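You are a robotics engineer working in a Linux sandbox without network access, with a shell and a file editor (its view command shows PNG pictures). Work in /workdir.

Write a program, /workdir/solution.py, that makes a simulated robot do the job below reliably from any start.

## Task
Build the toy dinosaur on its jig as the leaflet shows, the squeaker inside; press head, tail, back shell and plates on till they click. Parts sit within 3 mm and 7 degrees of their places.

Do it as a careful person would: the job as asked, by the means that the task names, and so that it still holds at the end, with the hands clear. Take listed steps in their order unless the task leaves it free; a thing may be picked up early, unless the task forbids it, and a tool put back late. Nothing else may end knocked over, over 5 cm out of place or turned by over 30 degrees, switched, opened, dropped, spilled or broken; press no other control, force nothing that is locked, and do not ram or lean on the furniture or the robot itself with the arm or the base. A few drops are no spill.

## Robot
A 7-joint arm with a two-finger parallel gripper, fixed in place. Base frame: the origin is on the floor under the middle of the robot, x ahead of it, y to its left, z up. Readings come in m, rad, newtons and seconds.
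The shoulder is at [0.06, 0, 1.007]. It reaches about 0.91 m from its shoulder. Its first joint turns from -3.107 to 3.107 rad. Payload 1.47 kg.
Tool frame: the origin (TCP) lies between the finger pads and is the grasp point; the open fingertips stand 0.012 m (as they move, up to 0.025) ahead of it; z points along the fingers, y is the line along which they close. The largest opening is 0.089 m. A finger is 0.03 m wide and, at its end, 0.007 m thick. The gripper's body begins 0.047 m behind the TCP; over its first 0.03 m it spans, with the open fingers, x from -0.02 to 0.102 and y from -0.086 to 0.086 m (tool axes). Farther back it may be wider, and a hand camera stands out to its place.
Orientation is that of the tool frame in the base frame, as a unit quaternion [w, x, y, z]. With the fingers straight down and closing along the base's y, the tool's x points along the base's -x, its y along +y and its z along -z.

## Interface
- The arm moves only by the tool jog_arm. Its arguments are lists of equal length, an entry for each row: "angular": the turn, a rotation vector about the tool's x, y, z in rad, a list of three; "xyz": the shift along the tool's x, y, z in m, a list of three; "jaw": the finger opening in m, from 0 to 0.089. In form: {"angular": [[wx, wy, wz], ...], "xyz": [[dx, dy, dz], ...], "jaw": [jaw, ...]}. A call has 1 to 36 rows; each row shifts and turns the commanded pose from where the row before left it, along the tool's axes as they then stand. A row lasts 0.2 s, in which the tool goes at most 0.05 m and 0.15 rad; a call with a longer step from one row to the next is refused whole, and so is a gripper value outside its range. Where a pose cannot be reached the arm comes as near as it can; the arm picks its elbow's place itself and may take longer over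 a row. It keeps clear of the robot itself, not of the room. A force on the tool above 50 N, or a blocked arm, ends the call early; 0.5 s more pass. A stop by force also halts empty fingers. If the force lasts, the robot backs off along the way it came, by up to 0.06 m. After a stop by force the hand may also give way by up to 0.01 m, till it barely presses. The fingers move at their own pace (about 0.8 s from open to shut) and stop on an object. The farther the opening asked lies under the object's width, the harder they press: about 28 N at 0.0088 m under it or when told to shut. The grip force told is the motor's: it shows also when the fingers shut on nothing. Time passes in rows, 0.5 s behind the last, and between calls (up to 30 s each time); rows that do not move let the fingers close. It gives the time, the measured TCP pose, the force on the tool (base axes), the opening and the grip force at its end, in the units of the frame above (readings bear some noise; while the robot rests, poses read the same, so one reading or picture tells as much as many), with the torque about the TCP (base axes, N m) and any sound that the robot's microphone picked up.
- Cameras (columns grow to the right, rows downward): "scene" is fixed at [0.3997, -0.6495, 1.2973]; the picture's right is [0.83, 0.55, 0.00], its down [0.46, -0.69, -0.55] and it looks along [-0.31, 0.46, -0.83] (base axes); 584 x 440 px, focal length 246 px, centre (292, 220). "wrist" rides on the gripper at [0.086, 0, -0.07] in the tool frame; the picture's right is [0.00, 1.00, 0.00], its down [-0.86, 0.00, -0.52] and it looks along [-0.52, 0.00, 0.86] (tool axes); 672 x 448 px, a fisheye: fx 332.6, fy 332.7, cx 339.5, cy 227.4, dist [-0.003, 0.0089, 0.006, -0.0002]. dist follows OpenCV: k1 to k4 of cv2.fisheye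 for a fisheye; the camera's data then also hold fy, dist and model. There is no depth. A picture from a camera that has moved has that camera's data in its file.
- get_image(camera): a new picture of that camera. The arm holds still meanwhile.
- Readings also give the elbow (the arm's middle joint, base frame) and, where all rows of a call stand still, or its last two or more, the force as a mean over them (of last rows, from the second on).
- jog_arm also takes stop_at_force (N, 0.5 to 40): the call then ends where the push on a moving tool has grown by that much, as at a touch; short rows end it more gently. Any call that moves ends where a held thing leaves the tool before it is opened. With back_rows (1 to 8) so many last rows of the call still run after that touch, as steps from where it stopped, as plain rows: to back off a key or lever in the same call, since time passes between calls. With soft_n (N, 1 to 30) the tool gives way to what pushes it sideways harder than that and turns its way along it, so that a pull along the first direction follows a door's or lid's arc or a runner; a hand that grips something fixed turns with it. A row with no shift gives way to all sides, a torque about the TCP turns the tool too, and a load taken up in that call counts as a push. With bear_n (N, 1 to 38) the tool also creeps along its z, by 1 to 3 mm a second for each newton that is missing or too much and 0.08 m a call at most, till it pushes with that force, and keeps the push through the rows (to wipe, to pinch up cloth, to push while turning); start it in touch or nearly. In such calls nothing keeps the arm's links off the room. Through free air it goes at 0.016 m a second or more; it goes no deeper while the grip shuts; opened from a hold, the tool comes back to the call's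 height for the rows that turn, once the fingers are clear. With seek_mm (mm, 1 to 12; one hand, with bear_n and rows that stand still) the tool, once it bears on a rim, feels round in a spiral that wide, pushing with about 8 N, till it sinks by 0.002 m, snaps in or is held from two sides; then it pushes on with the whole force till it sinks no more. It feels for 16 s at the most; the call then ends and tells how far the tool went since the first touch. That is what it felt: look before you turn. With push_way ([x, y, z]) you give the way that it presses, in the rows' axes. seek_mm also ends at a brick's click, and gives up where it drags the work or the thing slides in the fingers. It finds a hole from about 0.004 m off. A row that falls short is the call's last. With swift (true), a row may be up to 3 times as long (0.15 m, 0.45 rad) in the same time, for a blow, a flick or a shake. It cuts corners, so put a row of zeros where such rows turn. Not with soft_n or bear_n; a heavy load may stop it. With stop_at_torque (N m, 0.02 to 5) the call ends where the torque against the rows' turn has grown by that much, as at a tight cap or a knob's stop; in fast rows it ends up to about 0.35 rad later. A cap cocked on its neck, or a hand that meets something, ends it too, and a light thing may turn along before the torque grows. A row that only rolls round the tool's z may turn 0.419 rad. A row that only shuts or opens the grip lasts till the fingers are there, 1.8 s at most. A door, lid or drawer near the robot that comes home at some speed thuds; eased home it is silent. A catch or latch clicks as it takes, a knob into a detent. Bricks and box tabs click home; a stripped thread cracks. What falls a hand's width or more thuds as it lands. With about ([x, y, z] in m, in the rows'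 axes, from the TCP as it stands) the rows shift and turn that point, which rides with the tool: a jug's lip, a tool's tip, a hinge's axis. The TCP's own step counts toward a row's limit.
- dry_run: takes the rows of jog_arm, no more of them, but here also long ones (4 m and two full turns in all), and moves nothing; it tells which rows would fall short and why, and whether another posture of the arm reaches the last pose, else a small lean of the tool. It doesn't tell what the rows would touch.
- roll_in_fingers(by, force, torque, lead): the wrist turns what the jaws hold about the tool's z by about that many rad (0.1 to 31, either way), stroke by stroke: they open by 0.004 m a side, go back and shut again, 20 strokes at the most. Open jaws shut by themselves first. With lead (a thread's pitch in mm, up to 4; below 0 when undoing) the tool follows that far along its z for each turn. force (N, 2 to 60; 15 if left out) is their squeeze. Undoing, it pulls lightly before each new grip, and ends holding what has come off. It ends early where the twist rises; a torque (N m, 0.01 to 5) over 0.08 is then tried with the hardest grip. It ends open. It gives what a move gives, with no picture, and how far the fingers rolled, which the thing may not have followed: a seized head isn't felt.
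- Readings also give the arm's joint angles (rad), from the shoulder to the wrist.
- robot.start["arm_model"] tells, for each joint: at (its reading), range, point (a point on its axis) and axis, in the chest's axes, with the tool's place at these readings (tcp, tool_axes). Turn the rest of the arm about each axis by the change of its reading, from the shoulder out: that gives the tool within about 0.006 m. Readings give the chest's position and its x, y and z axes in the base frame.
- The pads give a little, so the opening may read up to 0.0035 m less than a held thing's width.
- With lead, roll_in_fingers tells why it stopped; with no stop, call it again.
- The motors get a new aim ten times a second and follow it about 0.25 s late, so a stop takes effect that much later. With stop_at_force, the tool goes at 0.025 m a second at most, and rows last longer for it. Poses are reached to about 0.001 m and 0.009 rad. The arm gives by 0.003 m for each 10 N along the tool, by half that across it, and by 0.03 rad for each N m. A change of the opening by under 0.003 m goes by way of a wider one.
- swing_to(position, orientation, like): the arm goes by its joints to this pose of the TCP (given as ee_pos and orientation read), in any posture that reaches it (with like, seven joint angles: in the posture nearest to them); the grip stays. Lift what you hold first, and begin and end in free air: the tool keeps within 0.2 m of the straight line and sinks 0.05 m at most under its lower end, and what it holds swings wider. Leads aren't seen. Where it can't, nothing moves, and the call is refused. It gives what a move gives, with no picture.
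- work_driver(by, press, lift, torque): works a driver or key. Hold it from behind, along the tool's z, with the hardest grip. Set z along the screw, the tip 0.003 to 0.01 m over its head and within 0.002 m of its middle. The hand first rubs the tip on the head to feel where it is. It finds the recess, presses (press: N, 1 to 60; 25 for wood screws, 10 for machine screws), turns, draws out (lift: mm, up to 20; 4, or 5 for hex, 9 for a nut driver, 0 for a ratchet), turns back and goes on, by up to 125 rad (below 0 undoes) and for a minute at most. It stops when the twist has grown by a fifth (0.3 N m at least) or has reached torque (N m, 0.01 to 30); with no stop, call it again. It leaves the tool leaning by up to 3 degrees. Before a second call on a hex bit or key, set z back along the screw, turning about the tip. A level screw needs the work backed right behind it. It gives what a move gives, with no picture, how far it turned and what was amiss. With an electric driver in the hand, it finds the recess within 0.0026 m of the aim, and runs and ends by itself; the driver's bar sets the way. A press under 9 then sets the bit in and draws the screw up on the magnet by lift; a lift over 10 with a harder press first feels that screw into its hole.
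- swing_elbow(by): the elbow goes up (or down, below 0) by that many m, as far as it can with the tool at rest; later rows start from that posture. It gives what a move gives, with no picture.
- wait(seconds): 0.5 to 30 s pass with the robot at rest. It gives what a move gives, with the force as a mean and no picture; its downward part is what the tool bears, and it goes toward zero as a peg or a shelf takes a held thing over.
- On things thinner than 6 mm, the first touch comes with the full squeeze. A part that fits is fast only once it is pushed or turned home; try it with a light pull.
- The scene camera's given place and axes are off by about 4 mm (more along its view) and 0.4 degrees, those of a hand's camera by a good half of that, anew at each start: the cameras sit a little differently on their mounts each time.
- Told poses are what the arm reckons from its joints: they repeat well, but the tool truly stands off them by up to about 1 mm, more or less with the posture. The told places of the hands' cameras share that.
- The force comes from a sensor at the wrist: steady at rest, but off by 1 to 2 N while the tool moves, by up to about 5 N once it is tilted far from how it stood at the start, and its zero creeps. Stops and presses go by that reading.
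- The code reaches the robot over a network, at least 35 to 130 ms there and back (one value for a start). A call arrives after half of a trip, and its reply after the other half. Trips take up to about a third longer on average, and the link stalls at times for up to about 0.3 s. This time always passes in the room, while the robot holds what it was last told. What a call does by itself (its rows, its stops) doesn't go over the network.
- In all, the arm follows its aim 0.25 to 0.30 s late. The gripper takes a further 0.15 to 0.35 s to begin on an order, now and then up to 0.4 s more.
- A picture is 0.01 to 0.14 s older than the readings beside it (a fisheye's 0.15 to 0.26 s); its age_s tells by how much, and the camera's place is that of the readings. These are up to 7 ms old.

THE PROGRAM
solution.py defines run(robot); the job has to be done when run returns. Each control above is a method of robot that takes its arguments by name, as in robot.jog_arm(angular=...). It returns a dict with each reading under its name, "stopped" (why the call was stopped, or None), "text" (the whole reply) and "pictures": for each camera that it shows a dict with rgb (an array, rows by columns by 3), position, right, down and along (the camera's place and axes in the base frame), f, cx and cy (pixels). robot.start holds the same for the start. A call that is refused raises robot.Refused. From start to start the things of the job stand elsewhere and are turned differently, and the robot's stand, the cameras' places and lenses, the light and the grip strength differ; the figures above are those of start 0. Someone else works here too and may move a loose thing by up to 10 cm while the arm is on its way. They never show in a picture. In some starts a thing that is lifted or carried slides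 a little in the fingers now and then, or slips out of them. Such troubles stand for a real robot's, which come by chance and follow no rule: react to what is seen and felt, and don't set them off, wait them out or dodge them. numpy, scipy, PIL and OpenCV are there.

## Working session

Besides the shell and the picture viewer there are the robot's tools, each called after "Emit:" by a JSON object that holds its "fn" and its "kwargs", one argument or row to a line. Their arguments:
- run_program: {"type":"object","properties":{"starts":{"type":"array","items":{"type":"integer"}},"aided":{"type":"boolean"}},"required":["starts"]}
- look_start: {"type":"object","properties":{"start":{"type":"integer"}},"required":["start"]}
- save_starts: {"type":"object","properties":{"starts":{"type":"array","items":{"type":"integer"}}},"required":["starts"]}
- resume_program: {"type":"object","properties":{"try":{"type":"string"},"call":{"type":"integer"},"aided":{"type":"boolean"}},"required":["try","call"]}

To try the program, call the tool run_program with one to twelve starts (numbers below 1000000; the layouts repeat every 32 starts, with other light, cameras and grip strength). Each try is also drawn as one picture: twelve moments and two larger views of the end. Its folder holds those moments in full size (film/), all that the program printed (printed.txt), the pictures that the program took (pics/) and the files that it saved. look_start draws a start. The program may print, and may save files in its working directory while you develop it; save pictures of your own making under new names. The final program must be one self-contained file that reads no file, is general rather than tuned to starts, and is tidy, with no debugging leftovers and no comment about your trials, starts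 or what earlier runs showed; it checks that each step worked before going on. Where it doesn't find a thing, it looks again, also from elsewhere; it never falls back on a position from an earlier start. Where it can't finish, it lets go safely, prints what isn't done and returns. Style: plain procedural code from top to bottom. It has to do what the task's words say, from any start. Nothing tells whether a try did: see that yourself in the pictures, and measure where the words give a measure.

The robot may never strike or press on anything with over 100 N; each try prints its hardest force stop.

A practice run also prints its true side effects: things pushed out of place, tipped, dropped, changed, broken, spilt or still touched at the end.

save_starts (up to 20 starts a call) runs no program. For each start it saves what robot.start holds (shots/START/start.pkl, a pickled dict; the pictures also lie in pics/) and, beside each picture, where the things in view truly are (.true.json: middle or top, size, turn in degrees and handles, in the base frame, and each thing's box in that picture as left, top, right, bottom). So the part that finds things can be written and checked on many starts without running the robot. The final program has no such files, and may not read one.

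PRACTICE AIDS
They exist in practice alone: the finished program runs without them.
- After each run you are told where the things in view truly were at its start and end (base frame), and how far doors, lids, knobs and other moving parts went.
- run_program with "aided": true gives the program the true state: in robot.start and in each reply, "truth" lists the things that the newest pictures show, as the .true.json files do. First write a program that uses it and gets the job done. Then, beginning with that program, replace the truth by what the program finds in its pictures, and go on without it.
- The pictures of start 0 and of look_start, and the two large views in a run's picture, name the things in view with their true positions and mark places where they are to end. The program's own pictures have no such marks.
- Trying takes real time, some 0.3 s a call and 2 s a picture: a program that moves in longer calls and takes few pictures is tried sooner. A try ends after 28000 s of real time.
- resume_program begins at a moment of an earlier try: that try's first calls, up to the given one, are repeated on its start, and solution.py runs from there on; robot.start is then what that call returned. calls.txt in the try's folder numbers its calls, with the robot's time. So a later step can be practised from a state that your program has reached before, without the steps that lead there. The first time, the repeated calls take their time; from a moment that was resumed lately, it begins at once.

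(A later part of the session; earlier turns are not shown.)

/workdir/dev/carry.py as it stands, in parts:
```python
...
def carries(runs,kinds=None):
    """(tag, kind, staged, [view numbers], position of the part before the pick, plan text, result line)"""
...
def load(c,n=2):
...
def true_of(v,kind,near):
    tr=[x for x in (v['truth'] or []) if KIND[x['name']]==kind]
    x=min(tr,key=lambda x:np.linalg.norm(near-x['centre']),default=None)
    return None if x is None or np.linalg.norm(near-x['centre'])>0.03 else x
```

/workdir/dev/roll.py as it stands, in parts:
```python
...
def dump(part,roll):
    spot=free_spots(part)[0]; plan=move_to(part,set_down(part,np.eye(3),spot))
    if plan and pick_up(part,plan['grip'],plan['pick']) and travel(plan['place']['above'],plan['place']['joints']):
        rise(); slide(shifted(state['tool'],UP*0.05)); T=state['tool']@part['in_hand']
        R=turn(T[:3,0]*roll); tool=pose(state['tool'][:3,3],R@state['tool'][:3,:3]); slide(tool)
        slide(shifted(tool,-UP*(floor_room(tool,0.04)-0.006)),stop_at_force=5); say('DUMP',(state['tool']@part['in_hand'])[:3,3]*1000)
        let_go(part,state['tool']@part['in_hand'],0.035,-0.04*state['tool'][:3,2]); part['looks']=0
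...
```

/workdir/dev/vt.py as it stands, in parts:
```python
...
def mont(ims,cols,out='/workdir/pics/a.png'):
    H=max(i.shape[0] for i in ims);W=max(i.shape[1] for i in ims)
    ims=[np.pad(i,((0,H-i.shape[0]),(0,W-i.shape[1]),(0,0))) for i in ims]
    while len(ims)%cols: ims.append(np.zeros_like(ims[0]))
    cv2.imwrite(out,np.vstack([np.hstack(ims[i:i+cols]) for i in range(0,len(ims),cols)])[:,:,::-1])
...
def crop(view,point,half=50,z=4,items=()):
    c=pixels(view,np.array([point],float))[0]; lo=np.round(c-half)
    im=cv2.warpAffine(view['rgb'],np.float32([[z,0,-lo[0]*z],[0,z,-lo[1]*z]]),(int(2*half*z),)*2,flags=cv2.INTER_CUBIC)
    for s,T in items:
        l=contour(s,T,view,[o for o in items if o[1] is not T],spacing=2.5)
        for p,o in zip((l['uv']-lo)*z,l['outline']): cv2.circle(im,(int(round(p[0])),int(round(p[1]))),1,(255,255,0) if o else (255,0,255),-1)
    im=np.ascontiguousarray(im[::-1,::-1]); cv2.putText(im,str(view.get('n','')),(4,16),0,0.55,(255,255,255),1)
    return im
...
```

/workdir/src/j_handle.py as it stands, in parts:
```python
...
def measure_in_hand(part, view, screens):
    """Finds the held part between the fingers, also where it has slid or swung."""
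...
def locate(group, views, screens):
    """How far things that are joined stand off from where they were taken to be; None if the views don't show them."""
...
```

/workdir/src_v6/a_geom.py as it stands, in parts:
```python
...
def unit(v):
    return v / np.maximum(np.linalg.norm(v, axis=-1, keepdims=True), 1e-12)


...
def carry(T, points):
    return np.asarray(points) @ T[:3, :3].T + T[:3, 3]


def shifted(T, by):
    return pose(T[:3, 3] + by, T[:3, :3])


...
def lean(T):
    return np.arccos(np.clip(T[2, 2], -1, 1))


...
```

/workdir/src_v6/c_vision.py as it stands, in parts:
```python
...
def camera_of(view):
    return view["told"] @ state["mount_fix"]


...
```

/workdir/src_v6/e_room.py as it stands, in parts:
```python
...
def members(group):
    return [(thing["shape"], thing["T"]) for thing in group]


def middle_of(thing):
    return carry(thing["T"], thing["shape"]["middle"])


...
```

```bash
cd /workdir && cat > dev/t22.py <<'EOF'
exec(open('/workdir/dev/carry.py').read())
C=list(carries(['024','026','029','030','034','037','039'],PLATES)); tags=sorted({c['tag'] for c in C})
R=[]
def masks(part,b,v):
    eye=camera_of(v)[:3,3]; d=np.linalg.norm(carry(state['tool']@part['in_hand'],part['shape']['middle'])-eye)
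    return members(b)+[(t['shape'],shifted(t['T'],(eye-middle_of(t))*(1-0.85*d/np.linalg.norm(eye-middle_of(t))))) for t in b if t['shape']['colour']==part['shape']['colour'] and np.linalg.norm(eye-middle_of(t))>d]
for c in C:
    if tags.index(c['tag'])%2!=int(sys.argv[1]) or len(c['views'])<2: continue
    part,b,V=load(c); prior=part['in_hand']; res={}
    def meas(start,v,scr):
        state.update(v['state']); part['in_hand']=start; q=measure_in_hand(part,v,scr(v)); return part['in_hand'],q
    plain=lambda v:members(b); masked=lambda v:masks(part,b,v)
    res['prior']=prior,0; a=meas(prior,V[0],plain); res['seq']=meas(a[0],V[1],plain); res['one']=meas(prior,V[1],plain)
    res['mask']=meas(prior,V[1],masked)
    v=V[1]; state.update(v['state'])
    mo=locate(b,[v],[(part['shape'],state['tool']@res['seq'][0])])
    tp=true_of(v,c['kind'],carry(state['tool']@prior,part['shape']['middle'])); tb=true_of(v,b[0]['kind'],middle_of(b[0]))
    if mo is None or tp is None or tb is None: continue
    eb=carry(mo,middle_of(b[0]))-tb['centre']; across=unit(state['tool'][:3,1]*[1,1,0]); cam=unit((camera_of(v)[:3,3]-tp['centre'])*[1,1,0])
    A=np.array([cam,np.cross(UP,cam),UP])
    R.append(dict(c,eb=A@eb*1000,tilt=tp['tilt'],**{k:(A@(carry(state['tool']@T,part['shape']['middle'])-tp['centre']-eb*[1,1,0])*1000,q,np.degrees(lean(state['tool']@T))) for k,(T,q) in res.items()}))
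pickle.dump(R,open(f'/tmp/r22_{sys.argv[1]}.pkl','wb'))
EOF
cat > dev/t23.py <<'EOF'
import pickle,numpy as np,re,collections
np.set_printoptions(precision=1,suppress=True,linewidth=200)
R=pickle.load(open('/tmp/r22_0.pkl','rb'))+pickle.load(open('/tmp/r22_1.pkl','rb'))
keys=[k for k in R[0] if isinstance(R[0][k],tuple)]
G=collections.defaultdict(list)
for r in R:
    s=int(re.search(r' s(-?\d+)',r['plan']).group(1))
    if 'y0' in r['plan']: G['stage' if r['stage'] else 'behind' if s<0 else 'front' if s>0 else 'mid'].append(r)
    else: G['edge'].append(r)
for g,rs in G.items():
    print(g,len(rs))
    for k in keys:
        e=np.array([r[k][0] for r in rs]); print('  ',k.ljust(6),'med',np.median(e,0),'p90',np.percentile(abs(e),90,0),'max',abs(e).max(0),'n>2mm',(abs(e[:,0])>2).sum(),'q',np.percentile([r[k][1] for r in rs],[5,50]).round(2).tolist())
for r in R:
    if any(np.linalg.norm(r[k][0])>4 for k in keys): print(r['tag'],r['kind'][:5],r['views'][1],r['plan'][-22:],r['tilt'],*[f"{k}{r[k][0]}q{r[k][1]:.2f}" for k in keys])
EOF
export OMP_NUM_THREADS=1; time (python3 dev/t22.py 0 & python3 dev/t22.py 1; wait); python3 dev/t23.py
```

```text
mid 32
   prior  med [ 0.5 -0.4 -0.3] p90 [2.1 1.6 1.3] max [2.2 1.9 2.1] n>2mm 4 q [0.0, 0.0]
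   seq    med [-0.4 -0.1 -0. ] p90 [1.6 0.6 1.4] max [2.4 0.9 5.6] n>2mm 2 q [0.63, 0.68]
   one    med [-0.4 -0.1  0. ] p90 [1.6 0.8 1.3] max [2.5 1.1 2.1] n>2mm 1 q [0.61, 0.67]
   mask   med [-0.4 -0.1  0. ] p90 [1.6 0.8 1.3] max [2.5 1.1 2.1] n>2mm 1 q [0.61, 0.67]
behind 91
   prior  med [ 0.5 -0.  -0.6] p90 [2.4 1.5 2. ] max [6.1 3.4 3.4] n>2mm 12 q [0.0, 0.0]
   seq    med [0.3 0.  0.3] p90 [1.9 0.9 2. ] max [ 2.7  1.3 11. ] n>2mm 8 q [0.56, 0.69]
   one    med [0.2 0.  0.1] p90 [2.  1.  1.9] max [5.5 1.5 4.7] n>2mm 9 q [0.57, 0.67]
   mask   med [ 0.1  0.  -0.4] p90 [ 2.4  1.  10.5] max [ 6.3  2.1 13.7] n>2mm 12 q [0.4, 0.72]
front 137
   prior  med [ 0.4 -0.1 -0.2] p90 [1.9 1.5 1.4] max [3.7 2.5 3.1] n>2mm 14 q [0.0, 0.0]
   seq    med [ 0.3 -0.   0.4] p90 [1.4 0.9 1.6] max [2.4 1.5 2.2] n>2mm 3 q [0.64, 0.73]
   one    med [0.2 0.  0.2] p90 [1.5 1.  1.5] max [2.7 1.5 5.8] n>2mm 3 q [0.61, 0.72]
   mask   med [0.2 0.  0.2] p90 [1.5 1.  1.5] max [2.7 1.5 5.8] n>2mm 3 q [0.61, 0.72]
edge 29
   prior  med [-0.5 -0.3  0. ] p90 [2.2 1.3 1.7] max [3.1 2.2 2.1] n>2mm 4 q [0.0, 0.0]
   seq    med [-0.4 -0.3  0.3] p90 [1.9 1.3 1.1] max [2.7 2.1 4.8] n>2mm 3 q [0.67, 0.76]
   one    med [-0.5 -0.3 -0. ] p90 [1.8 1.2 1.1] max [2.4 2.1 3.7] n>2mm 1 q [0.57, 0.74]
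   mask   med [-0.5 -0.3 -0. ] p90 [1.8 1.2 1.1] max [2.4 2.1 3.7] n>2mm 1 q [0.57, 0.74]
stage 4
   prior  med [ 0.3 -0.5 -0.8] p90 [1.  1.2 1.3] max [1.1 1.4 1.5] n>2mm 0 q [0.0, 0.0]
   seq    med [-0.6 -0.5 -0.6] p90 [1.2 1.1 0.8] max [1.5 1.3 0.8] n>2mm 0 q [0.79, 0.82]
   one    med [-0.3 -0.5 -0.4] p90 [1.1 0.9 0.8] max [1.4 1.  0.9] n>2mm 0 q [0.77, 0.82]
   mask   med [-0.3 -0.5 -0.4] p90 [1.1 0.9 0.8] max [1.4 1.  0.9] n>2mm 0 q [0.77, 0.82]
024_start100 mediu 120 5) y0 s-6 d7 t15/15 m7 1 prior[-1.6 -0.8  0.3]q0.00 seq[-0.6  0.   0.3]q0.74 one[-1.1 -0.2  0.1]q0.73 mask[-1.8 -0.5 -7.8]q0.62
024_start110 small 110 1) y0 s-6 d5 t15/15 m7 2 prior[-0.5 -0.6 -1.1]q0.00 seq[-0.6  0.2 -0.1]q0.66 one[-0.7 -0.1 -0.2]q0.64 mask[ -0.   -0.  -11.1]q0.63
024_start120 mediu 112 8) y0 s-6 d5 t60/60 m7 1 prior[0.8 1.2 3.4]q0.00 seq[1.9 0.9 3.6]q0.79 one[1.8 0.9 3.4]q0.79 mask[1.9 0.8 4.5]q0.79
024_start125 mediu 131 0.3) y0 s-6 d7 t0/0 m7 1 prior[ 0.8  0.4 -0. ]q0.00 seq[ 1.6 -0.2  1.1]q0.61 one[ 1.1 -0.   0.5]q0.62 mask[  0.5   0.3 -10.4]q0.62
026_start128 small 110 2) y0 s-6 d5 t15/15 m7 0 prior[ 3.2 -0.3 -1.2]q0.00 seq[1.9 0.2 0.5]q0.60 one[2.4 0.1 0.6]q0.55 mask[  3.   -0.5 -11.2]q0.57
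026_start143 small 81 ) y0 s-12 d4 t13/90 m3 2 prior[-2.9 -0.6 -0.9]q0.00 seq[-2.3 -0.1 -4.6]q0.70 one[-2.4 -0.2 -4.7]q0.66 mask[-2.4 -0.2 -4.7]q0.66
029_start166 mediu 88 0.1) y0 s-6 d7 t0/0 m7 2 prior[-1.2 -2.2  0.3]q0.00 seq[-0.4 -1.2  0.9]q0.65 one[-0.9 -1.5  0.5]q0.61 mask[ -1.8  -1.4 -10.1]q0.61
029_start166 small 109 2) y0 s-6 d5 t15/15 m7 2 prior[-0.  -1.6  0.4]q0.00 seq[ 0.8 -0.6  1.6]q0.56 one[ 0.4 -0.6  1.1]q0.66 mask[  0.5  -1.9 -11.4]q0.61
029_start186 mediu 87 0.0) y0 s-6 d7 t0/0 m7 1 prior[-0.8 -0.5  0. ]q0.00 seq[-0.6  0.1  0.6]q0.74 one[-0.8  0.   0.2]q0.75 mask[-0.7 -0.2 -6.1]q0.68
029_start191 small 116 1) y0 s-6 d5 t15/15 m7 1 prior[ 0.1 -1.7 -1.1]q0.00 seq[ 0.5 -1.1  0.4]q0.63 one[-0.  -1.  -0.1]q0.62 mask[ -0.2  -1.9 -11.2]q0.59
030_start214 large 110 0.3) y0 s-8 d6 t0/0 m7 2 prior[2.6 0.9 2. ]q0.00 seq[2.7 0.6 3.1]q0.67 one[2.3 0.8 2.3]q0.66 mask[2.3 0.9 2.4]q0.94
030_start214 mediu 119 0.1) y0 s-8 d7 t0/0 m7 1 prior[ 2.8  1.  -1.3]q0.00 seq[2.1 0.8 0.4]q0.71 one[2.  0.8 0.1]q0.74 mask[ 2.6  1.  -6.4]q0.59
030_start214 small 135 ) y0 s-12 d5 t61/15 m7 2 prior[ 0.6 -0.1 -1.9]q0.00 seq[ 1.4 -0.2  0.3]q0.64 one[ 1.9 -0.2 -0.8]q0.53 mask[  1.1  -0.2 -11.7]q0.58
034_start323 mediu 108 0.1) y0 s-8 d7 t0/0 m7 1 prior[ 1.8  0.6 -1.3]q0.00 seq[ 0.1 -0.3 -0.3]q0.66 one[ 0.7 -0.1  0. ]q0.64 mask[ 1.8  0.  -6. ]q0.55
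034_start323 small 115 ) y0 s-12 d5 t62/15 m7 1 prior[ 0.7  0.4 -0.3]q0.00 seq[ 1.7 -0.4  0.9]q0.63 one[ 1.5 -0.1  0.6]q0.62 mask[  0.9   0.3 -12.5]q0.61
034_start335 large 96 0.2) y0 s-6 d6 t0/0 m7 3 prior[-0.7  0.6 -1.4]q0.00 seq[-0.8 -0.1 -8.6]q0.51 one[-0.5 -0.1 -0.9]q0.67 mask[ -0.2   0.2 -10.6]q0.36
037_start421 small 113 ) y2.5 s0 d2 t30/30 m7 1 prior[-0.2 -0.  -1.3]q0.00 seq[-1.5 -0.5 -4.8]q0.49 one[-1.5 -0.8 -3.7]q0.53 mask[-1.5 -0.8 -3.7]q0.53
024_start101 small 118 ) y0 s-10 d5 t15/15 m7 1 prior[ 6.1 -0.3 -0.6]q0.00 seq[ 0.1  0.1 -0.1]q0.68 one[5.5 0.  3.2]q0.62 mask[ 6.3 -0.1 -6.9]q0.50
024_start99 mediu 111 0.2) y0 s-6 d7 t0/0 m7 1 prior[-1.3 -1.5 -1. ]q0.00 seq[ 0.1 -0.6 -0.3]q0.69 one[-0.  -0.8 -0.4]q0.69 mask[-1.7 -1.  -6.6]q0.72
024_start99 small 118 ) y0 s-12 d2 t61/15 m7 2 prior[-2.1 -0.3 -0.1]q0.00 seq[-0.8  0.5 -1.8]q0.71 one[-1.3  0.2 -1.8]q0.65 mask[-4.2 -0.2 -9.4]q0.49
026_start130 small 110 2) y0 s-6 d5 t15/15 m7 2 prior[-0.5 -0.7 -0.9]q0.00 seq[-0.1 -0.5  0.2]q0.70 one[-1.  -0.6 -0.5]q0.67 mask[ -0.2  -0.7 -10.5]q0.49
026_start149 small 114 1) y0 s-6 d5 t15/15 m7 0 prior[ 0.8  0.2 -2. ]q0.00 seq[ 0.8  0.  -0.4]q0.60 one[ 1.   0.1 -0.4]q0.59 mask[  3.3   0.2 -11.3]q0.52
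029_start190 small 108 4) y0 s-6 d5 t15/15 m7 1 prior[ 1.4 -0.5 -1.4]q0.00 seq[ 1.2  0.3 -1.1]q0.70 one[ 1.1  0.1 -1.1]q0.69 mask[  1.6  -0.5 -13.7]q0.65
030_start196 small 120 .2) y0 s0 d5 t15/15 m7 2 prior[1.1 0.6 0. ]q0.00 seq[ 0.8 -0.   5.6]q0.64 one[-0.9  0.1  1.1]q0.55 mask[-0.9  0.1  1.1]q0.55
030_start202 mediu 106 0.0) y0 s-8 d7 t0/0 m7 1 prior[1.  0.5 2.1]q0.00 seq[2.5 0.5 1.9]q0.68 one[2.6 0.5 2.2]q0.66 mask[ 1.1  0.8 -7.3]q0.55
030_start202 small 113 .1) y0 s-10 d5 t1/0 m7 0 prior[ 0.9 -0.  -0.9]q0.00 seq[1.1 0.2 0.6]q0.74 one[1.  0.  0.4]q0.71 mask[ 0.5 -0.1 -8.3]q0.53
034_start321 small 84 2) y0 s-6 d5 t45/45 m7 3 prior[ 2.1  3.4 -0.6]q0.00 seq[ 0.1  1.  -1.6]q0.65 one[ 0.2  1.4 -1.3]q0.57 mask[ 0.2  1.4 -1.3]q0.57
034_start333 small 119 .6) y0 s6 d5 t20/15 m7 3 prior[-1.   1.2 -0.2]q0.00 seq[-0.4  0.2  0.9]q0.62 one[-1.4  0.8 -5.8]q0.49 mask[-1.4  0.8 -5.8]q0.49
034_start337 mediu 94 .4) y0 s6 d5 t30/30 m7 2 prior[ 3.7  1.2 -1.5]q0.00 seq[ 2.4  0.2 -0.1]q0.80 one[ 2.7  0.5 -0.1]q0.74 mask[ 2.7  0.5 -0.1]q0.74
037_start389 mediu 99 0.1) y0 s-6 d7 t0/0 m7 1 prior[ 1.   2.  -1.2]q0.00 seq[0.5 1.  0.2]q0.71 one[ 0.5  1.3 -0.1]q0.68 mask[ 0.8  2.1 -6.6]q0.72
037_start403 small 130 0.4) y0 s-8 d5 t0/0 m7 2 prior[-0.1  0.6  0.4]q0.00 seq[ 0.4  0.1 -0.3]q0.72 one[ 0.5  0.2 -0.1]q0.74 mask[ 0.3  0.5 -8.3]q0.51
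039_start435 small 90 ) y0 s-10 d4 t14/90 m7 1 prior[-3.6 -1.2 -0.5]q0.00 seq[-2.5 -0.5 -3.2]q0.73 one[-2.9 -0.6 -3.5]q0.67 mask[-2.9 -0.6 -3.5]q0.67
039_start435 small 125 0.4) y0 s-8 d5 t0/0 m7 9 prior[ 3.8  1.  -0.6]q0.00 seq[  2.4   1.3 -11. ]q0.48 one[3.8 1.5 1.3]q0.49 mask[  5.2   1.  -10. ]q0.43
real	1m11.788s
user	2m14.024s
sys	0m2.273s
```

```bash
cd /workdir && cat > dev/t24.py <<'EOF'
exec(open('/workdir/dev/carry.py').read())
ims=[]
for c in carries(['040_start445','040_start446'],('back',)):
    part,b,V=load(c,9); print(c['tag'],c['views'],c['res'],c['plan'],[round(v['state']['gap']*1000,1) for v in V])
    if 'FAILED' not in c['res']: continue
    for v in (V[0],V[1]):
        state.update(v['state']); q=measure_in_hand(part,v,members(b))
        T=state['tool']@part['in_hand']
        ims.append(crop(v,carry(T,part['shape']['middle'])+(camera_of(v)[:3,3]-middle_of(dict(part,T=T)))*[.1,.1,0],half=165,z=1.8,items=[(part['shape'],T)]))
mont(ims,2)
EOF
OMP_NUM_THREADS=1 python3 dev/t24.py; grep -n -A16 "def back_shape" src/b_shapes.py;  grep -n -A22 "def belly_shape" src/b_shapes.py; grep -A1 "set_in FAILED" runs/040_start445/trace.txt | head -1 | cut -c1-330
```

```text
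040_start445 [112, 113, 114, 115, 116, 117, 118, 119, 120, 121, 122, 123] FAILED short 13.4 n11 c0.9(p0.3 q0.1) y0 s0 d4 t17/0 m7 [59.2, 59.2, 59.2, 59.2, 59.2, 59.2, 59.2, 59.2, 59.2]
040_start445 [135, 136] ok short 2.5 n1 c0.7(p0.1 q0.1) y0 s0 d4 t0/0 m7 [58.3, 58.3]
040_start446 [97, 98, 99, 100] FAILED short 31.0 n0 c1.5(p0.2 q0.2) y0 s-3 d2 t15/15 m7 [52.1, 51.7, 51.3, 51.3]
124:def back_shape():
125-    dome = ((6, 64.4, 29.75), (12.4, 64.05, 29.8), (18.8, 62.4, 28.8), (25.2, 59.2, 27.05), (30.5, 54.2, 24.05),
126-            (34.7, 48, 20.25), (37.9, 42.3, 16), (40.5, 31, 12), (42, 18.3, 6), (42.3, 12, 2))
127-    marks = [[(s * (x - a), -2.65, inner), (s * (x + a), -2.65, outer), (s * (x + a), 2.65, outer), (s * (x - a), 2.65, inner)]
128-             for x, a, inner, outer, signs in ((0, 6.3, 42.2, 42.2, (1,)), (23.1, 5.2, 41.9, 41.2, (1, -1)),
129-                                               (44.3, 4.2, 38.9, 34.8, (1, -1))) for s in signs]
130-    underside = [block(47, 1.5, 0, 6, 0, y) for y in (17.8, -17.8)] + [block(16, 16, 5.8, 6)]
131-    return make_shape("teal", [loft([oval(a, b, z, n=40, power=2.76) for z, a, b in dome])] + underside, marks, spacing=2.5)
132-
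133-
134-def hub(bore):
135-    return turned([(bore, 0), (9.55, 0), (9.55, 15), (bore, 15), (bore, 0)], caps=(False, False))
136-
137-
138-def head_shape():
139-    stations = ((7, 5.7, 0.4, 14.1), (12, 8.2, 0, 14.8), (22, 9.15, 0, 14.8), (32, 9.4, 0, 15.9), (40, 10.4, 0, 21.3),
140-                (48, 12.65, 0, 26.5), (52.7, 13.7, 0, 29.9), (66, 13.25, 0, 26), (74, 11.1, 0.9, 20.3),
114:def belly_shape():
115-    hull = [oval(a, b, z, n=40, power=2.8) for z, a, b in ((8.3, 49.1, 22), (13, 54.7, 26.6), (17, 58.2, 27.85), (22, 60.65, 29.2))]
116-    solids = [loft(hull, (True, False)), belly_wall(1), belly_wall(-1),
117-              turned([(15.55, 22), (15.55, 26.85), (13.25, 25), (13.25, 22)], caps=(False, False))]
118-    solids += [turned([(r, 22), (r, 33), (r - 1, 35.9)], x, 0, 12, (False, True)) for x, r in ((POST_X, 3.4), (-POST_X, 4.5))]
119-    solids += [turned([(2.9, 0), (4, 1.4), (4, 10)], x, y, 10, (True, False)) for x, y in LEG_SPOTS]
120-    floor = loft([oval(60, 29, z, power=2.8) for z in (21.8, 21.9)], (False, True))
121-    return make_shape("cream", solids, [[(19.2, 5, 22.2), (27.1, 0, 22.2), (19.2, -5, 22.2)]], [floor], spacing=2.5)
122-
123-
124-def back_shape():
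125-    dome = ((6, 64.4, 29.75), (12.4, 64.05, 29.8), (18.8, 62.4, 28.8), (25.2, 59.2, 27.05), (30.5, 54.2, 24.05),
126-            (34.7, 48, 20.25), (37.9, 42.3, 16), (40.5, 31, 12), (42, 18.3, 6), (42.3, 12, 2))
127-    marks = [[(s * (x - a), -2.65, inner), (s * (x + a), -2.65, outer), (s * (x + a), 2.65, outer), (s * (x - a), 2.65, inner)]
128-             for x, a, inner, outer, signs in ((0, 6.3, 42.2, 42.2, (1,)), (23.1, 5.2, 41.9, 41.2, (1, -1)),
129-                                               (44.3, 4.2, 38.9, 34.8, (1, -1))) for s in signs]
130-    underside = [block(47, 1.5, 0, 6, 0, y) for y in (17.8, -17.8)] + [block(16, 16, 5.8, 6)]
131-    return make_shape("teal", [loft([oval(a, b, z, n=40, power=2.76) for z, a, b in dome])] + underside, marks, spacing=2.5)
132-
133-
134-def hub(bore):
135-    return turned([(bore, 0), (9.55, 0), (9.55, 15), (bore, 15), (bore, 0)], caps=(False, False))
136-
907s c610 v124 set_in FAILED short 13.4 F[-0.5, -0.6, -0.1] 3N:6.5 5N:0.0 3N:6.1 5N:0.2 3N:5.6 5N:0.1 3N:6.1 5N:0.4 3N:5.0 5N:0.1 3N:1.0 5N:1.4 3N:1.8 5N:1.3 3N:0.7 5N:4.9 3N:2.2 5N:4.4 3N:5.6 5N:0.1 3N:6.3 5N:0.0
```

View /workdir/pics/a.png

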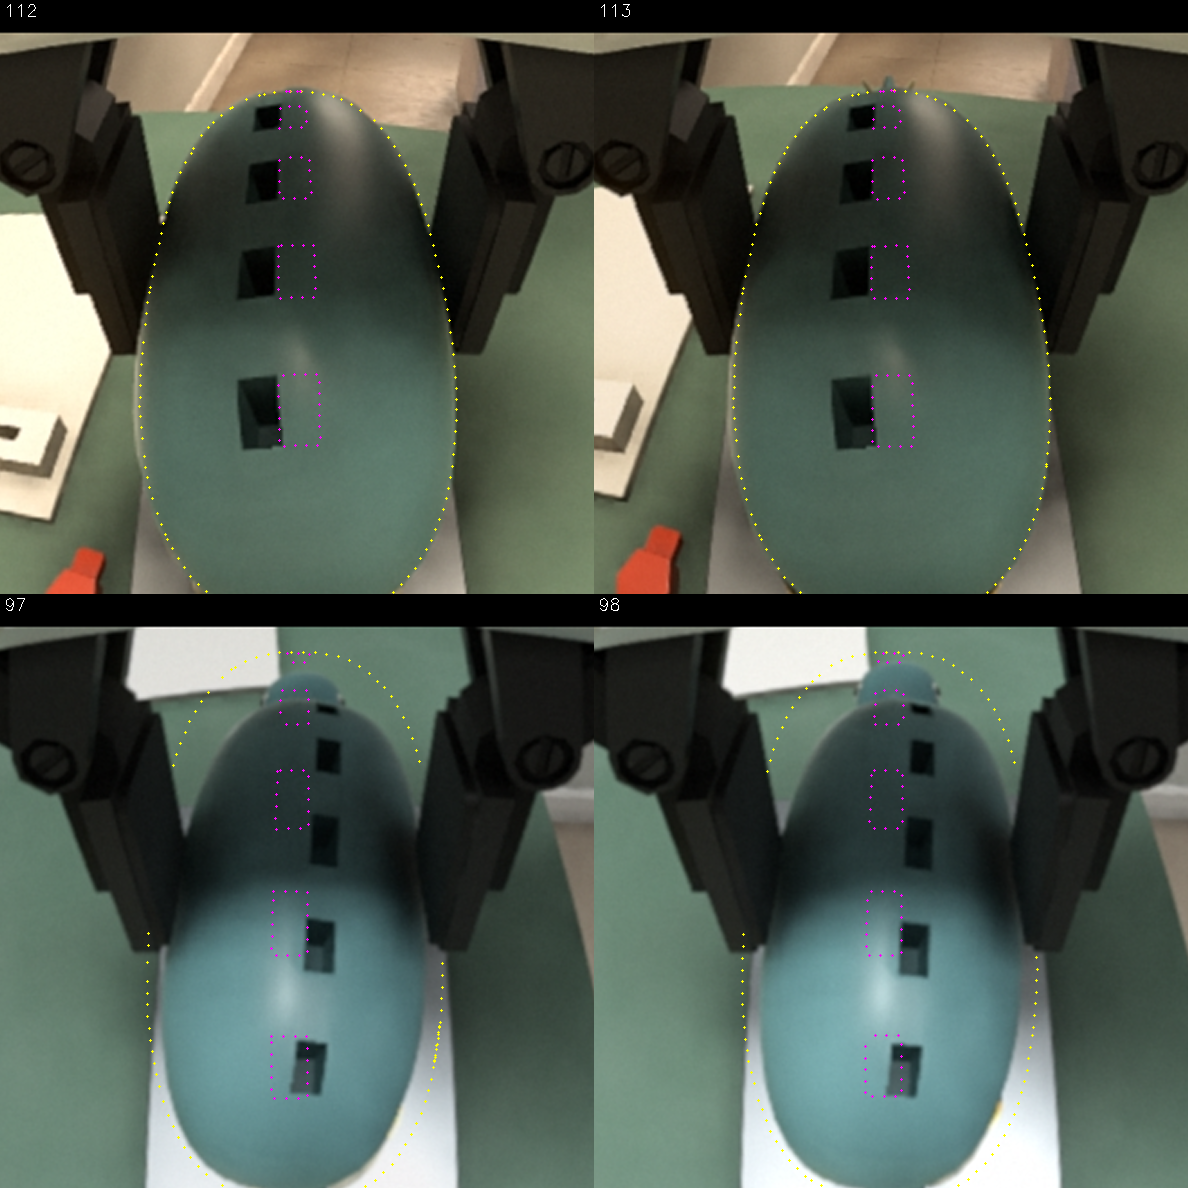

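```bash
cd /workdir && ls && wc -l src/*.py && cat mk.sh && cat src/0_head.py
```

```text
__pycache__
dev
mk.sh
pics
runs
shots
show.sh
solution.py
src
src_v1
src_v2
src_v3
src_v4
src_v5
src_v6
start0
truth.py
   101 src/0_head.py
    59 src/a_geom.py
   180 src/b_shapes.py
   268 src/c_vision.py
    69 src/d_arm.py
   150 src/e_room.py
   194 src/f_motion.py
   150 src/g_survey.py
   264 src/h_parts.py
   286 src/i_plan.py
   229 src/j_handle.py
   295 src/z_run.py
  2245 total
#!/bin/sh
# usage: mk.sh [dev file ...]  -> solution.py
cd /workdir; cat src/*.py "$@" > solution.py; python3 -m py_compile solution.py && wc -l solution.py
"""Builds the toy dinosaur on its jig: legs, belly shell, squeaker, head, tail, back shell and five plates.

Everything is found with the wrist camera, by fitting the parts' shapes to the edges in its pictures. Each part is
gripped in a way that suits both where it lies and where it goes, is measured again in the hand, is set in by feel,
and is checked by sight (and by its click) before the next one is fetched.
"""
import cv2
import numpy as np
from scipy import ndimage
from scipy.spatial import ConvexHull, cKDTree
from scipy.spatial.transform import Rotation

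MM = 0.001
UP = np.array([0.0, 0.0, 1.0])

# The toy, in mm. On the jig and on the shells x points to the head.
LEG_SPOTS = ((34.4, 15.7), (34.4, -15.7), (-34.4, 19.2), (-34.4, -19.2))
POST_X = 36.3
# The places in the leaflet's order: the step, the part, what bears it, and its x, y, z and turn (degrees) on that.
PLACES = ([(0, "leg", "jig", x, y, 14.4, 0) for x, y in LEG_SPOTS]
          + [(1, "belly", "jig", 0, 0, 32.9, 0), (2, "squeaker", "belly", 0, 0, 22, 0), (3, "head", "belly", POST_X, 0, 22, 0),
             (3, "tail", "belly", -POST_X, 0, 22, 180), (4, "back", "belly", 0, 0, 31, 0)]
          + [(5, size + " plate", "back", x, 0, z, 0) for size, x, z in (
              ("small", -44.3, 28.7), ("medium", -23.1, 32), ("large", 0, 32.8), ("medium", 23.1, 32), ("small", 44.3, 28.7))])
COVERED_BY = {"leg": "belly", "belly": "back", "squeaker": "back", "head": "back", "tail": "back"}
RAIL_Y = 58.2
RAIL_SLOTS = (("medium plate", -76.1, 5.45), ("small plate", -38.05, 4.45), ("large plate", 0, 6.45),
              ("small plate", 38.05, 4.45), ("medium plate", 76.1, 5.45))
FLAT_TOPS = {"jig": [(95, 55, 0, 14)], "tray": [(148, 88, 0, 4)], "board": [(100, 85, 0, 6), (95.2, 11.1, RAIL_Y, 18)]}
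# What tells one end from the other (red arrow, hole, orange top): its place and radius, and how it shows.
MARKS = {"jig": ((75.6, 0, 14.1), 6, "warmth"), "belly": ((22.0, 0, 22.2), 5.5, "warmth"),
         "leg": ((0, 0, 28), 7.5, "darkness"), "squeaker": ((0, 0, 25), 12, "warmth")}
MARK_CONTRAST = 0.25
USUAL_MAT = np.array([-0.23, -0.13, 4.86])
PLATES = ("small plate", "medium plate", "large plate")
PLATE_EDGE = 76.5
ROUND = ("leg", "squeaker")
ON_POSTS = ("head", "tail")
TWO_WAY = PLATES + ("back",)
# A small part also fits inside a big one's outline, so the big ones get a start.
SIZE_BONUS = {"back": 0.2, "head": 0.1, "tail": 0.09}
CLICKING = PLATES + ON_POSTS + ("back",)
# For each part: how far above its seat it meets the socket, how near to its seat it is surely in, and the height on
# its axis at which fingertips press on it (mm).
SOCKETS = {"leg": (6, 3.2, 28), "belly": (10, 4.5, 27), "squeaker": (5, 2.5, 25), "head": (14, 12, 15), "tail": (14, 12, 15),
           "back": (8, 3.8, 42.3), "small plate": (11, 6.5, 29), "medium plate": (11, 6.5, 36), "large plate": (11, 6.5, 43)}
# Where a part meets a rim, it is tried this far aside (mm, along and across the camera's line).
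FEELERS = ((0, 0), (1.3, 0), (-1.3, 0), (0, 1.3), (0, -1.3), (2.5, 0), (-2.5, 0), (1.5, 2), (-1.5, 2), (-1.5, -2), (1.5, -2))
PARTS_BY_COLOUR = {"teal": ("back", "head", "tail", "leg"), "red": PLATES, "black": ("squeaker",), "cream": ("belly",)}

# Grips: a cost, the closing line's turn about the part's z and x (degrees), the x and z of the pinch, the width there,
# and how far the fingertips may reach past the pinch, the best first (mm).
GRIPS = {
    "leg": [(0, 0, 0, 0, 20, 22.5, (8, 5, 3)), (4, 0, 90, 0, 14, 28, (5,)), (4, 0, 180, 0, 8, 23.8, (6, 4))],
    "squeaker": [(0, 0, 0, 0, 18, 25.8, (6, 4.5, 3)), (4, 0, 90, 0, 12.5, 25, (5,)), (4, 0, 180, 0, 7, 25.8, (6, 4))],
    "belly": [(0, 0, 0, 0, 33, 58.6, (9, 6, 3))] + [(4, 0, roll, 0, 29, 60, (7, 4)) for roll in (-20, -10, 10, 20)],
    "back": [(0, 0, 0, 0, 14, 59, (6, 4, 2))] + [(4, 0, roll, 0, 13, 60, (5, 3)) for roll in (-14, -8, 8, 14)],
    "head": [(0, 0, 0, 0, 11, 18.3, (5, 3, 1.5)), (3.5, 0, 0, 53, 14, 27, (9, 6, 3))]
            + [(4, 0, roll, 53, 14, 27.4, (6, 3)) for roll in (-20, -10, 10, 20)],
    "tail": [(0, 0, 0, 0, 11, 18.6, (5, 3, 1.5)), (3.5, 0, 0, 42, 8, 15, (5, 3))]
            + [(4, 0, roll, 42, 8, 15.2, (3, 1.5)) for roll in (-10, 10)] + [(4, spin, 0, 0, 11, 18.8, (5, 3)) for spin in (-20, 20)],
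    "small plate": [(0, 0, 0, 0, 17.6, 10, (5, 3.6, 2.5)), (2.5, 90, 0, 0, 17.6, 15.8, (4, 2.5)), (6, 0, 90, 0, 14.5, 29, (3,))],
    "medium plate": [(0, 0, 0, 0, 20.4, 10, (7, 5, 3)), (2.5, 90, 0, 0, 20.4, 19.2, (4, 2.5)), (6, 0, 90, 0, 18, 36, (3,))],
    "large plate": [(0, 0, 0, 0, 23.2, 10, (9, 6, 3)), (2.5, 90, 0, 0, 23.2, 22.2, (4, 2.5)), (6, 0, 90, 0, 21.5, 43, (3,))],
}
# Where along its x (mm) a long part that has rolled over is gripped; at the first of these it is rolled back.
WAISTS = {"head": (22, 53), "tail": (30, 45), "belly": (0, 33, -33), "back": (0, 33, -33)}
STROKE = 0.023
# Ways to touch a part with the shut fingertips: the hand's tilt (rad), and the spot along them (mm) that touches.
TOUCHES = ((0, 0), (0, 5), (0, -5), (0, 9), (0, -9), (0.3, -12), (0.3, -9), (0.55, -13), (0.8, -14))
# Where the fingers can't follow a part all the way in, they may let go higher: heights (mm) and their costs.
LET_GO = {"head": ((4.5, 0),), "tail": ((4.5, 0),), "leg": ((0, 0), (2, 1)), "squeaker": ((0, 0), (2, 1)),
          **{plate: ((0, 0), (2, 0.6), (4, 1.4)) for plate in PLATES}}
LET_GO_ON_TABLE = ((0, 0), (5, 3), (12, 6))
# The hand keeps this much farther (mm) from the leaflet and from built parts that a touch would upset.
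KEEP_OFF = {"leaflet": 8, "head": 4, "tail": 4, **dict.fromkeys(PLATES, 1.5)}

# What the big things look like from above: a colour between an outer and an inner oblong (half sizes and y, in mm).
FOOTPRINTS = {"leaflet": [("pale", (208, 15, 15), (0, 0, 0)), ("mat", (235, 22, -5), (214, 50, 46))],
              "tray": [("yellow", (154, 94, 0), (142, 82, 0)), ("pale", (135, 75, 0), (0, 0, 0))],
              "board": [("pale", (98, 83, 0), (0, 0, 0)), ("mat", (115, 100, 0), (103, 88, 0))],
              "jig": [("pale", (93, 53, 0), (0, 0, 0)), ("mat", (110, 70, 0), (98, 58, 0))]}

# The robot.
UPPER_ARM, FOREARM, WRIST_OFFSET, HAND_LENGTH = 0.2977, 0.3512, 0.076, 0.247
UPPER_ARM_BEND, FOREARM_BEND = 0.1773, 0.2225
SHOULDER_HEIGHT = 0.267
WIDE_OPEN = 0.089
SEEN_BOXES = 6
HAND_SLACK = np.array([0, 0] + [3] * 10) * MM
FLOOR_SLACK = np.array([-0.4, 0] + [3] * 10) * MM
MOUNT_DOUBT = np.array([0.004, 0.004, 0.005, 0.008, 0.008, 0.008])
VIEW_DOUBT = np.array([0.3, 0.3, 1.2]) * MM

# Maps of the room.
CELL, MAP_CELLS = 0.005, 520
TRAVEL_HEIGHT = 0.06

MOST_FAILURES, MOST_MOVES = 8, 70

state = {}
```

```bash
cd /workdir && cat src/j_handle.py
```

```text
# ---------------------------------------------------------------- handling a part

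def holding():
    return state["gap"] > 3 * MM


def has_stayed(part):
    """Whether a last picture from above still shows the part where it was seen; its pose is refined by that."""
    view, screens, doubt = take_view(), members(things("board", "tray") + toy()), [0.001] * 3 + [0.02] * 3
    shown = contour(part["shape"], part["T"], view, screens)["length"] > 40
    if shown and part["failures"] < 2 and fit(members([part]), [view], doubt, screens=screens)[1] < 0.4:
        return False
    part["T"] = fit(members([part]), state["last_views"] + [view], doubt, widths=(2, 1.5, 1, 1), screens=screens)[0] @ part["T"]
    return True


def come_down(tool, opening):
    """Lowers the open fingers round a part; for a grip near the floor they feel for that. Returns the pose reached."""
    slide(shifted(tool, UP * (state["tool"][2, 3] - tool[2, 3])))
    room = floor_room(tool, opening)
    if slide(shifted(tool, UP * 4 * MM), stride=0.005, stop_at_force=5)["stopped"]:
        return None
    if room < 2.5 * MM and push_down(6 * MM + room, 3):
        error = floor_room(state["tool"], opening)
        if error > 3 * MM:
            return None
        tool = shifted(tool, UP * error)
        slide(tool, rest=1)
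    elif slide(tool, stride=0.002, rest=1, stop_at_force=4)["stopped"] and state["tool"][2, 3] > tool[2, 3] + 2.5 * MM:
        return None
    return tool


def pick_up(part, grip, pick):
    """Grips a part and lifts it. Tells whether the hand holds it."""
    set_jaw(pick["opening"])
    before = middle_of(part)
    if not travel(pick["above"], pick["joints"]) or not has_stayed(part):
        return False
    tool = come_down(shifted(pick["tool"], middle_of(part) - before), pick["opening"])
    if tool is not None:
        if part["kind"] in PLATES and grip["style"]:
            set_jaw(grip["width"] - 2 * MM)
        set_jaw(0)
        if abs(state["gap"] - grip["width"]) < max(2.5 * MM, 0.1 * grip["width"]):
            aside = (carry(inverse(state["tool"]) @ tool, grip["pinch"]) - grip["pinch"]) * [1, 0, 1]
            state["held"], part["in_hand"], part["pinch"] = part, shifted(grip["in_hand"], aside), grip["pinch"]
        else:
            set_jaw(max(pick["opening"], state["gap"] + 6 * MM))
    slide(shifted(state["tool"], UP * 0.02), stride=0.008)
    slide(shifted(state["tool"], UP * (pick["above"][2, 3] - state["tool"][2, 3])))
    if state["held"] is None:
        part["history"] += (grip["name"],)
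    return state["held"] is not None and holding()


def measure_in_hand(part, view, screens):
    """Finds the held part between the fingers, also where it has slid or swung."""
    T, across, pinch = state["tool"] @ part["in_hand"], state["tool"][:3, 1], carry(state["tool"], part["pinch"])
    level = unit(np.cross(UP, across))
    axes = np.column_stack([level, across, np.cross(level, across)])
    down, best = axes[:, 2] * -np.sign(axes[2, 2]), (0.3, T)
    edgewise = part["kind"] in PLATES and abs(T[:3, 1] @ across) < 0.5
    twists = (-0.24, -0.12, 0.12, 0.24) if edgewise or part["kind"] in ON_POSTS else ()
    swings = (-0.6, -0.45, -0.3, -0.15, 0.15, 0.3, 0.45, 0.6)
    rounds = ([(0, slid, 0, 0) for slid in (0, 3, 6, 9, 12)],
              [(0, slid, 0, 0) for slid in (-4, -8)] + [(aside, slid, 0, 0) for aside in (-8, -4, 4, 8) for slid in (0, 4, 8)]
              + [(0, slid, 0, twisted) for slid in (0, 4) for twisted in twists],
              [(0, slid, swung, 0) for slid in (0, 5, 10) for swung in swings],
              [(0, 0, swung, twisted) for swung in swings[2:6] for twisted in twists])
    for guessed in rounds:
        for aside, slid, swung, twisted in guessed:
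            R = turn(swung * across + twisted * T[:3, 1 if edgewise else 2])
            start = pose(pinch + (aside * level + slid * down) * MM, R) @ pose(-pinch) @ T
            odd = bool(aside or swung or twisted)
            moved = odd or slid != 0
            doubt = np.array([0.0008 + 0.001 * odd, 0.0004, 0.001 + 0.001 * moved, 0.008, 0.015 + 0.04 * moved, 0.015])
            if edgewise or twisted:
                doubt[[1, 3, 5]] += 0.0005, 0.04, 0.04
            motion, quality = fit([(part["shape"], start)], [view], doubt, axes, (5, 3, 2, 1.5, 1, 1), screens)
            placed = carry(start @ inverse(T), pinch)
            strain = max(0, np.linalg.norm(carry(motion, placed) - placed) / MM - 1.5)
            best = max(best, (quality - 0.05 * moved - 0.05 * odd - 0.08 * strain, motion @ start), key=lambda found: found[0])
        if best[0] > 0.48:
            break
    part["in_hand"] = inverse(state["tool"]) @ best[1]
    return best[0]


def locate(group, views, screens):
    """How far things that are joined stand off from where they were taken to be; None if the views don't show them."""
    others = members(thing for thing in toy() if not any(thing is other for other in group))
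    for widths, doubt in (((5, 3, 2, 1.5, 1, 1), 0.001), ((16, 11, 7, 5, 3, 2, 1.5, 1, 1), 0.008)):
        spread = [doubt, doubt, 0.0006, 0.001, 0.001, 10 * doubt]
        motion, quality = fit(members(group), views, spread, widths=widths, screens=others + screens)
        if quality > 0.5:
            return motion
    return None


def aim(part, goal, bearers):
    """Measures the held part and its goal in one picture. Returns the goal as seen; None if it isn't there."""
    view = take_view()
    if not holding():
        return None
    measure_in_hand(part, view, members(bearers))
    motion = locate(bearers, [view], [(part["shape"], state["tool"] @ part["in_hand"])]) if bearers else np.eye(4)
    return None if motion is None else motion @ goal


def short_of(part, goal):
    """How far the held part is above its goal."""
    return (state["tool"] @ part["in_hand"])[2, 3] - goal[2, 3]


def hover(part, goal, height, aside=(0, 0)):
    """Brings the part over its goal, or a little aside (mm along and across the camera's line). Tells whether it was free to go."""
    across = unit(state["tool"][:3, 1] * [1, 1, 0])
    T = shifted(goal, UP * height + (aside[0] * np.cross(across, UP) + aside[1] * across) * MM) @ inverse(part["in_hand"])
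    if slide(T, stride=0.005, rest=1, stop_at_force=5)["stopped"]:
        slide(shifted(state["tool"], UP * 8 * MM), stride=0.004)
        return False
    return True


def push_in(part, goal, clicks):
    """Lowers the held part from just over its socket. Tells whether it went in. A head or tail is only started on its post."""
    (entry, inside), before = np.multiply(SOCKETS[part["kind"]][:2], MM), state["clicks"]
    if part["kind"] in ON_POSTS:
        push_down(short_of(part, goal) - LET_GO[part["kind"]][0][0] * MM, 4)
        return short_of(part, goal) < inside
    for force in (3, 5, 8):
        if not push_down(short_of(part, goal) + 9 * MM, force) or not holding():
            return False
        short = short_of(part, goal)
        if state["clicks"] > before and short < entry - 1.5 * MM:
            return True
        if short < 1.2 * MM and not clicks or force > 3 and short > inside:
            break
    return short < inside


def set_in(part, goal, seen, bearers):
    """Sets the held part into its socket, feeling round where it meets the rim. Returns its pose there, or None."""
    entry, clicks = SOCKETS[part["kind"]][0] * MM, part["kind"] in CLICKING and bearers[0]["kind"] != "board"
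    blocked = 0
    for aside in FEELERS:
        blocked += not hover(part, seen, entry + 6 * MM)
        again = aim(part, goal, bearers)
        if not holding() or blocked > 2:
            break
        seen = seen if again is None else again
        if hover(part, seen, entry + 4 * MM, aside) and push_in(part, seen, clicks):
            return seen
        slide(shifted(state["tool"], UP * max(0, entry + 6 * MM - short_of(part, seen))), stride=0.004)
    return None


def let_go(part, T, opening, away):
    """Opens the fingers and draws the hand away, out of reach of the part."""
    set_jaw(max(opening, state["gap"] + 4.5 * MM))
    state["held"], part["T"], part["sure"], part["fitted"] = None, T, False, False
    slide(shifted(state["tool"], away), stride=0.008)
    rise()


def deliver(part, place, bearers):
    """Carries the held part to where it goes, sets it there and lets go. Tells whether all that went well."""
    seen = aim(part, place["goal"], bearers) if travel(place["above"], place["joints"]) and holding() else None
    if seen is None:
        return False
    hover(part, seen, short_of(part, seen))
    if bearers:
        seen = set_in(part, place["goal"], seen, bearers)
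    elif hover(part, seen, 16 * MM):
        push_down(short_of(part, seen) + 12 * MM, 2.5)
    if seen is None or not holding():
        return False
    let_go(part, seen, place["opening"], UP * 0.02 if bearers else -0.03 * state["tool"][:3, 2])
    return True


def give_up(part):
    """Frees the hand after a move that went wrong: it sets the part down (and returns True), or notes where it fell."""
    if holding():
        rise()
        measure_in_hand(part, take_view(), [])
        spot, grip = free_spots(part)[0], {"in_hand": part["in_hand"], "width": state["gap"]}
        for R in (np.eye(3), part["T"][:3, :3], (state["tool"] @ part["in_hand"])[:3, :3]):
            place = holding() and plan_place(part, grip, set_down(part, R, spot), site(spot, part, True), state["joints"], 20)
            if place and deliver(part, place, []):
                return True
    if holding() and push_down(0.2, 3):
        let_go(part, state["tool"] @ part["in_hand"], 0, UP * 0.02)
        return True
    print(f"The {part['kind']} has slipped out of the fingers.")
    part["T"] = state["tool"] @ part["in_hand"]
    state.update(held=None, things=things(but=[part]), lost_at=np.append(middle_of(part)[:2], state["table_height"] + 0.015))
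    slide(shifted(state["tool"], UP * 0.02))
    rise()
    return False


def approach(plan, height):
    """Brings the shut fingertips to a height over the place that they are to touch. Tells whether nothing was in the way."""
    set_jaw(0)
    return (travel(plan["above"], plan["joints"])
            and not slide(shifted(plan["tool"], UP * height), stride=0.005, stop_at_force=4)["stopped"])


def stroke_over(part, plan):
    """Rolls or draws a part along under the shut fingertips."""
    if approach(plan, 6 * MM) and push_down(12 * MM, 3):
        slide(shifted(state["tool"], plan["stroke"]), stride=0.0012, bear_n=4, push_way=(-state["tool"][2, :3]).tolist())
    rise()
    part.update(sure=False, fitted=False, looks=0, failures=0, history=part["history"] + ("stroke",))
    state.update(last_seen=None, upset=over_jig(middle_of(part)))


def press(part):
    """Presses a part home with the shut fingertips, harder each time, till it clicks."""
    plan, before = plan_press(part), state["clicks"]
    forces = (3, 6, 9, 12, 16) if part["kind"] in ON_POSTS + ("back", "large plate") else (3, 6)
    for force in forces if plan and approach(plan, 12 * MM) else ():
        if not push_down(state["tool"][2, 3] - plan["tool"][2, 3] + 9 * MM, force) or state["clicks"] != before:
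            break
    rise()
```

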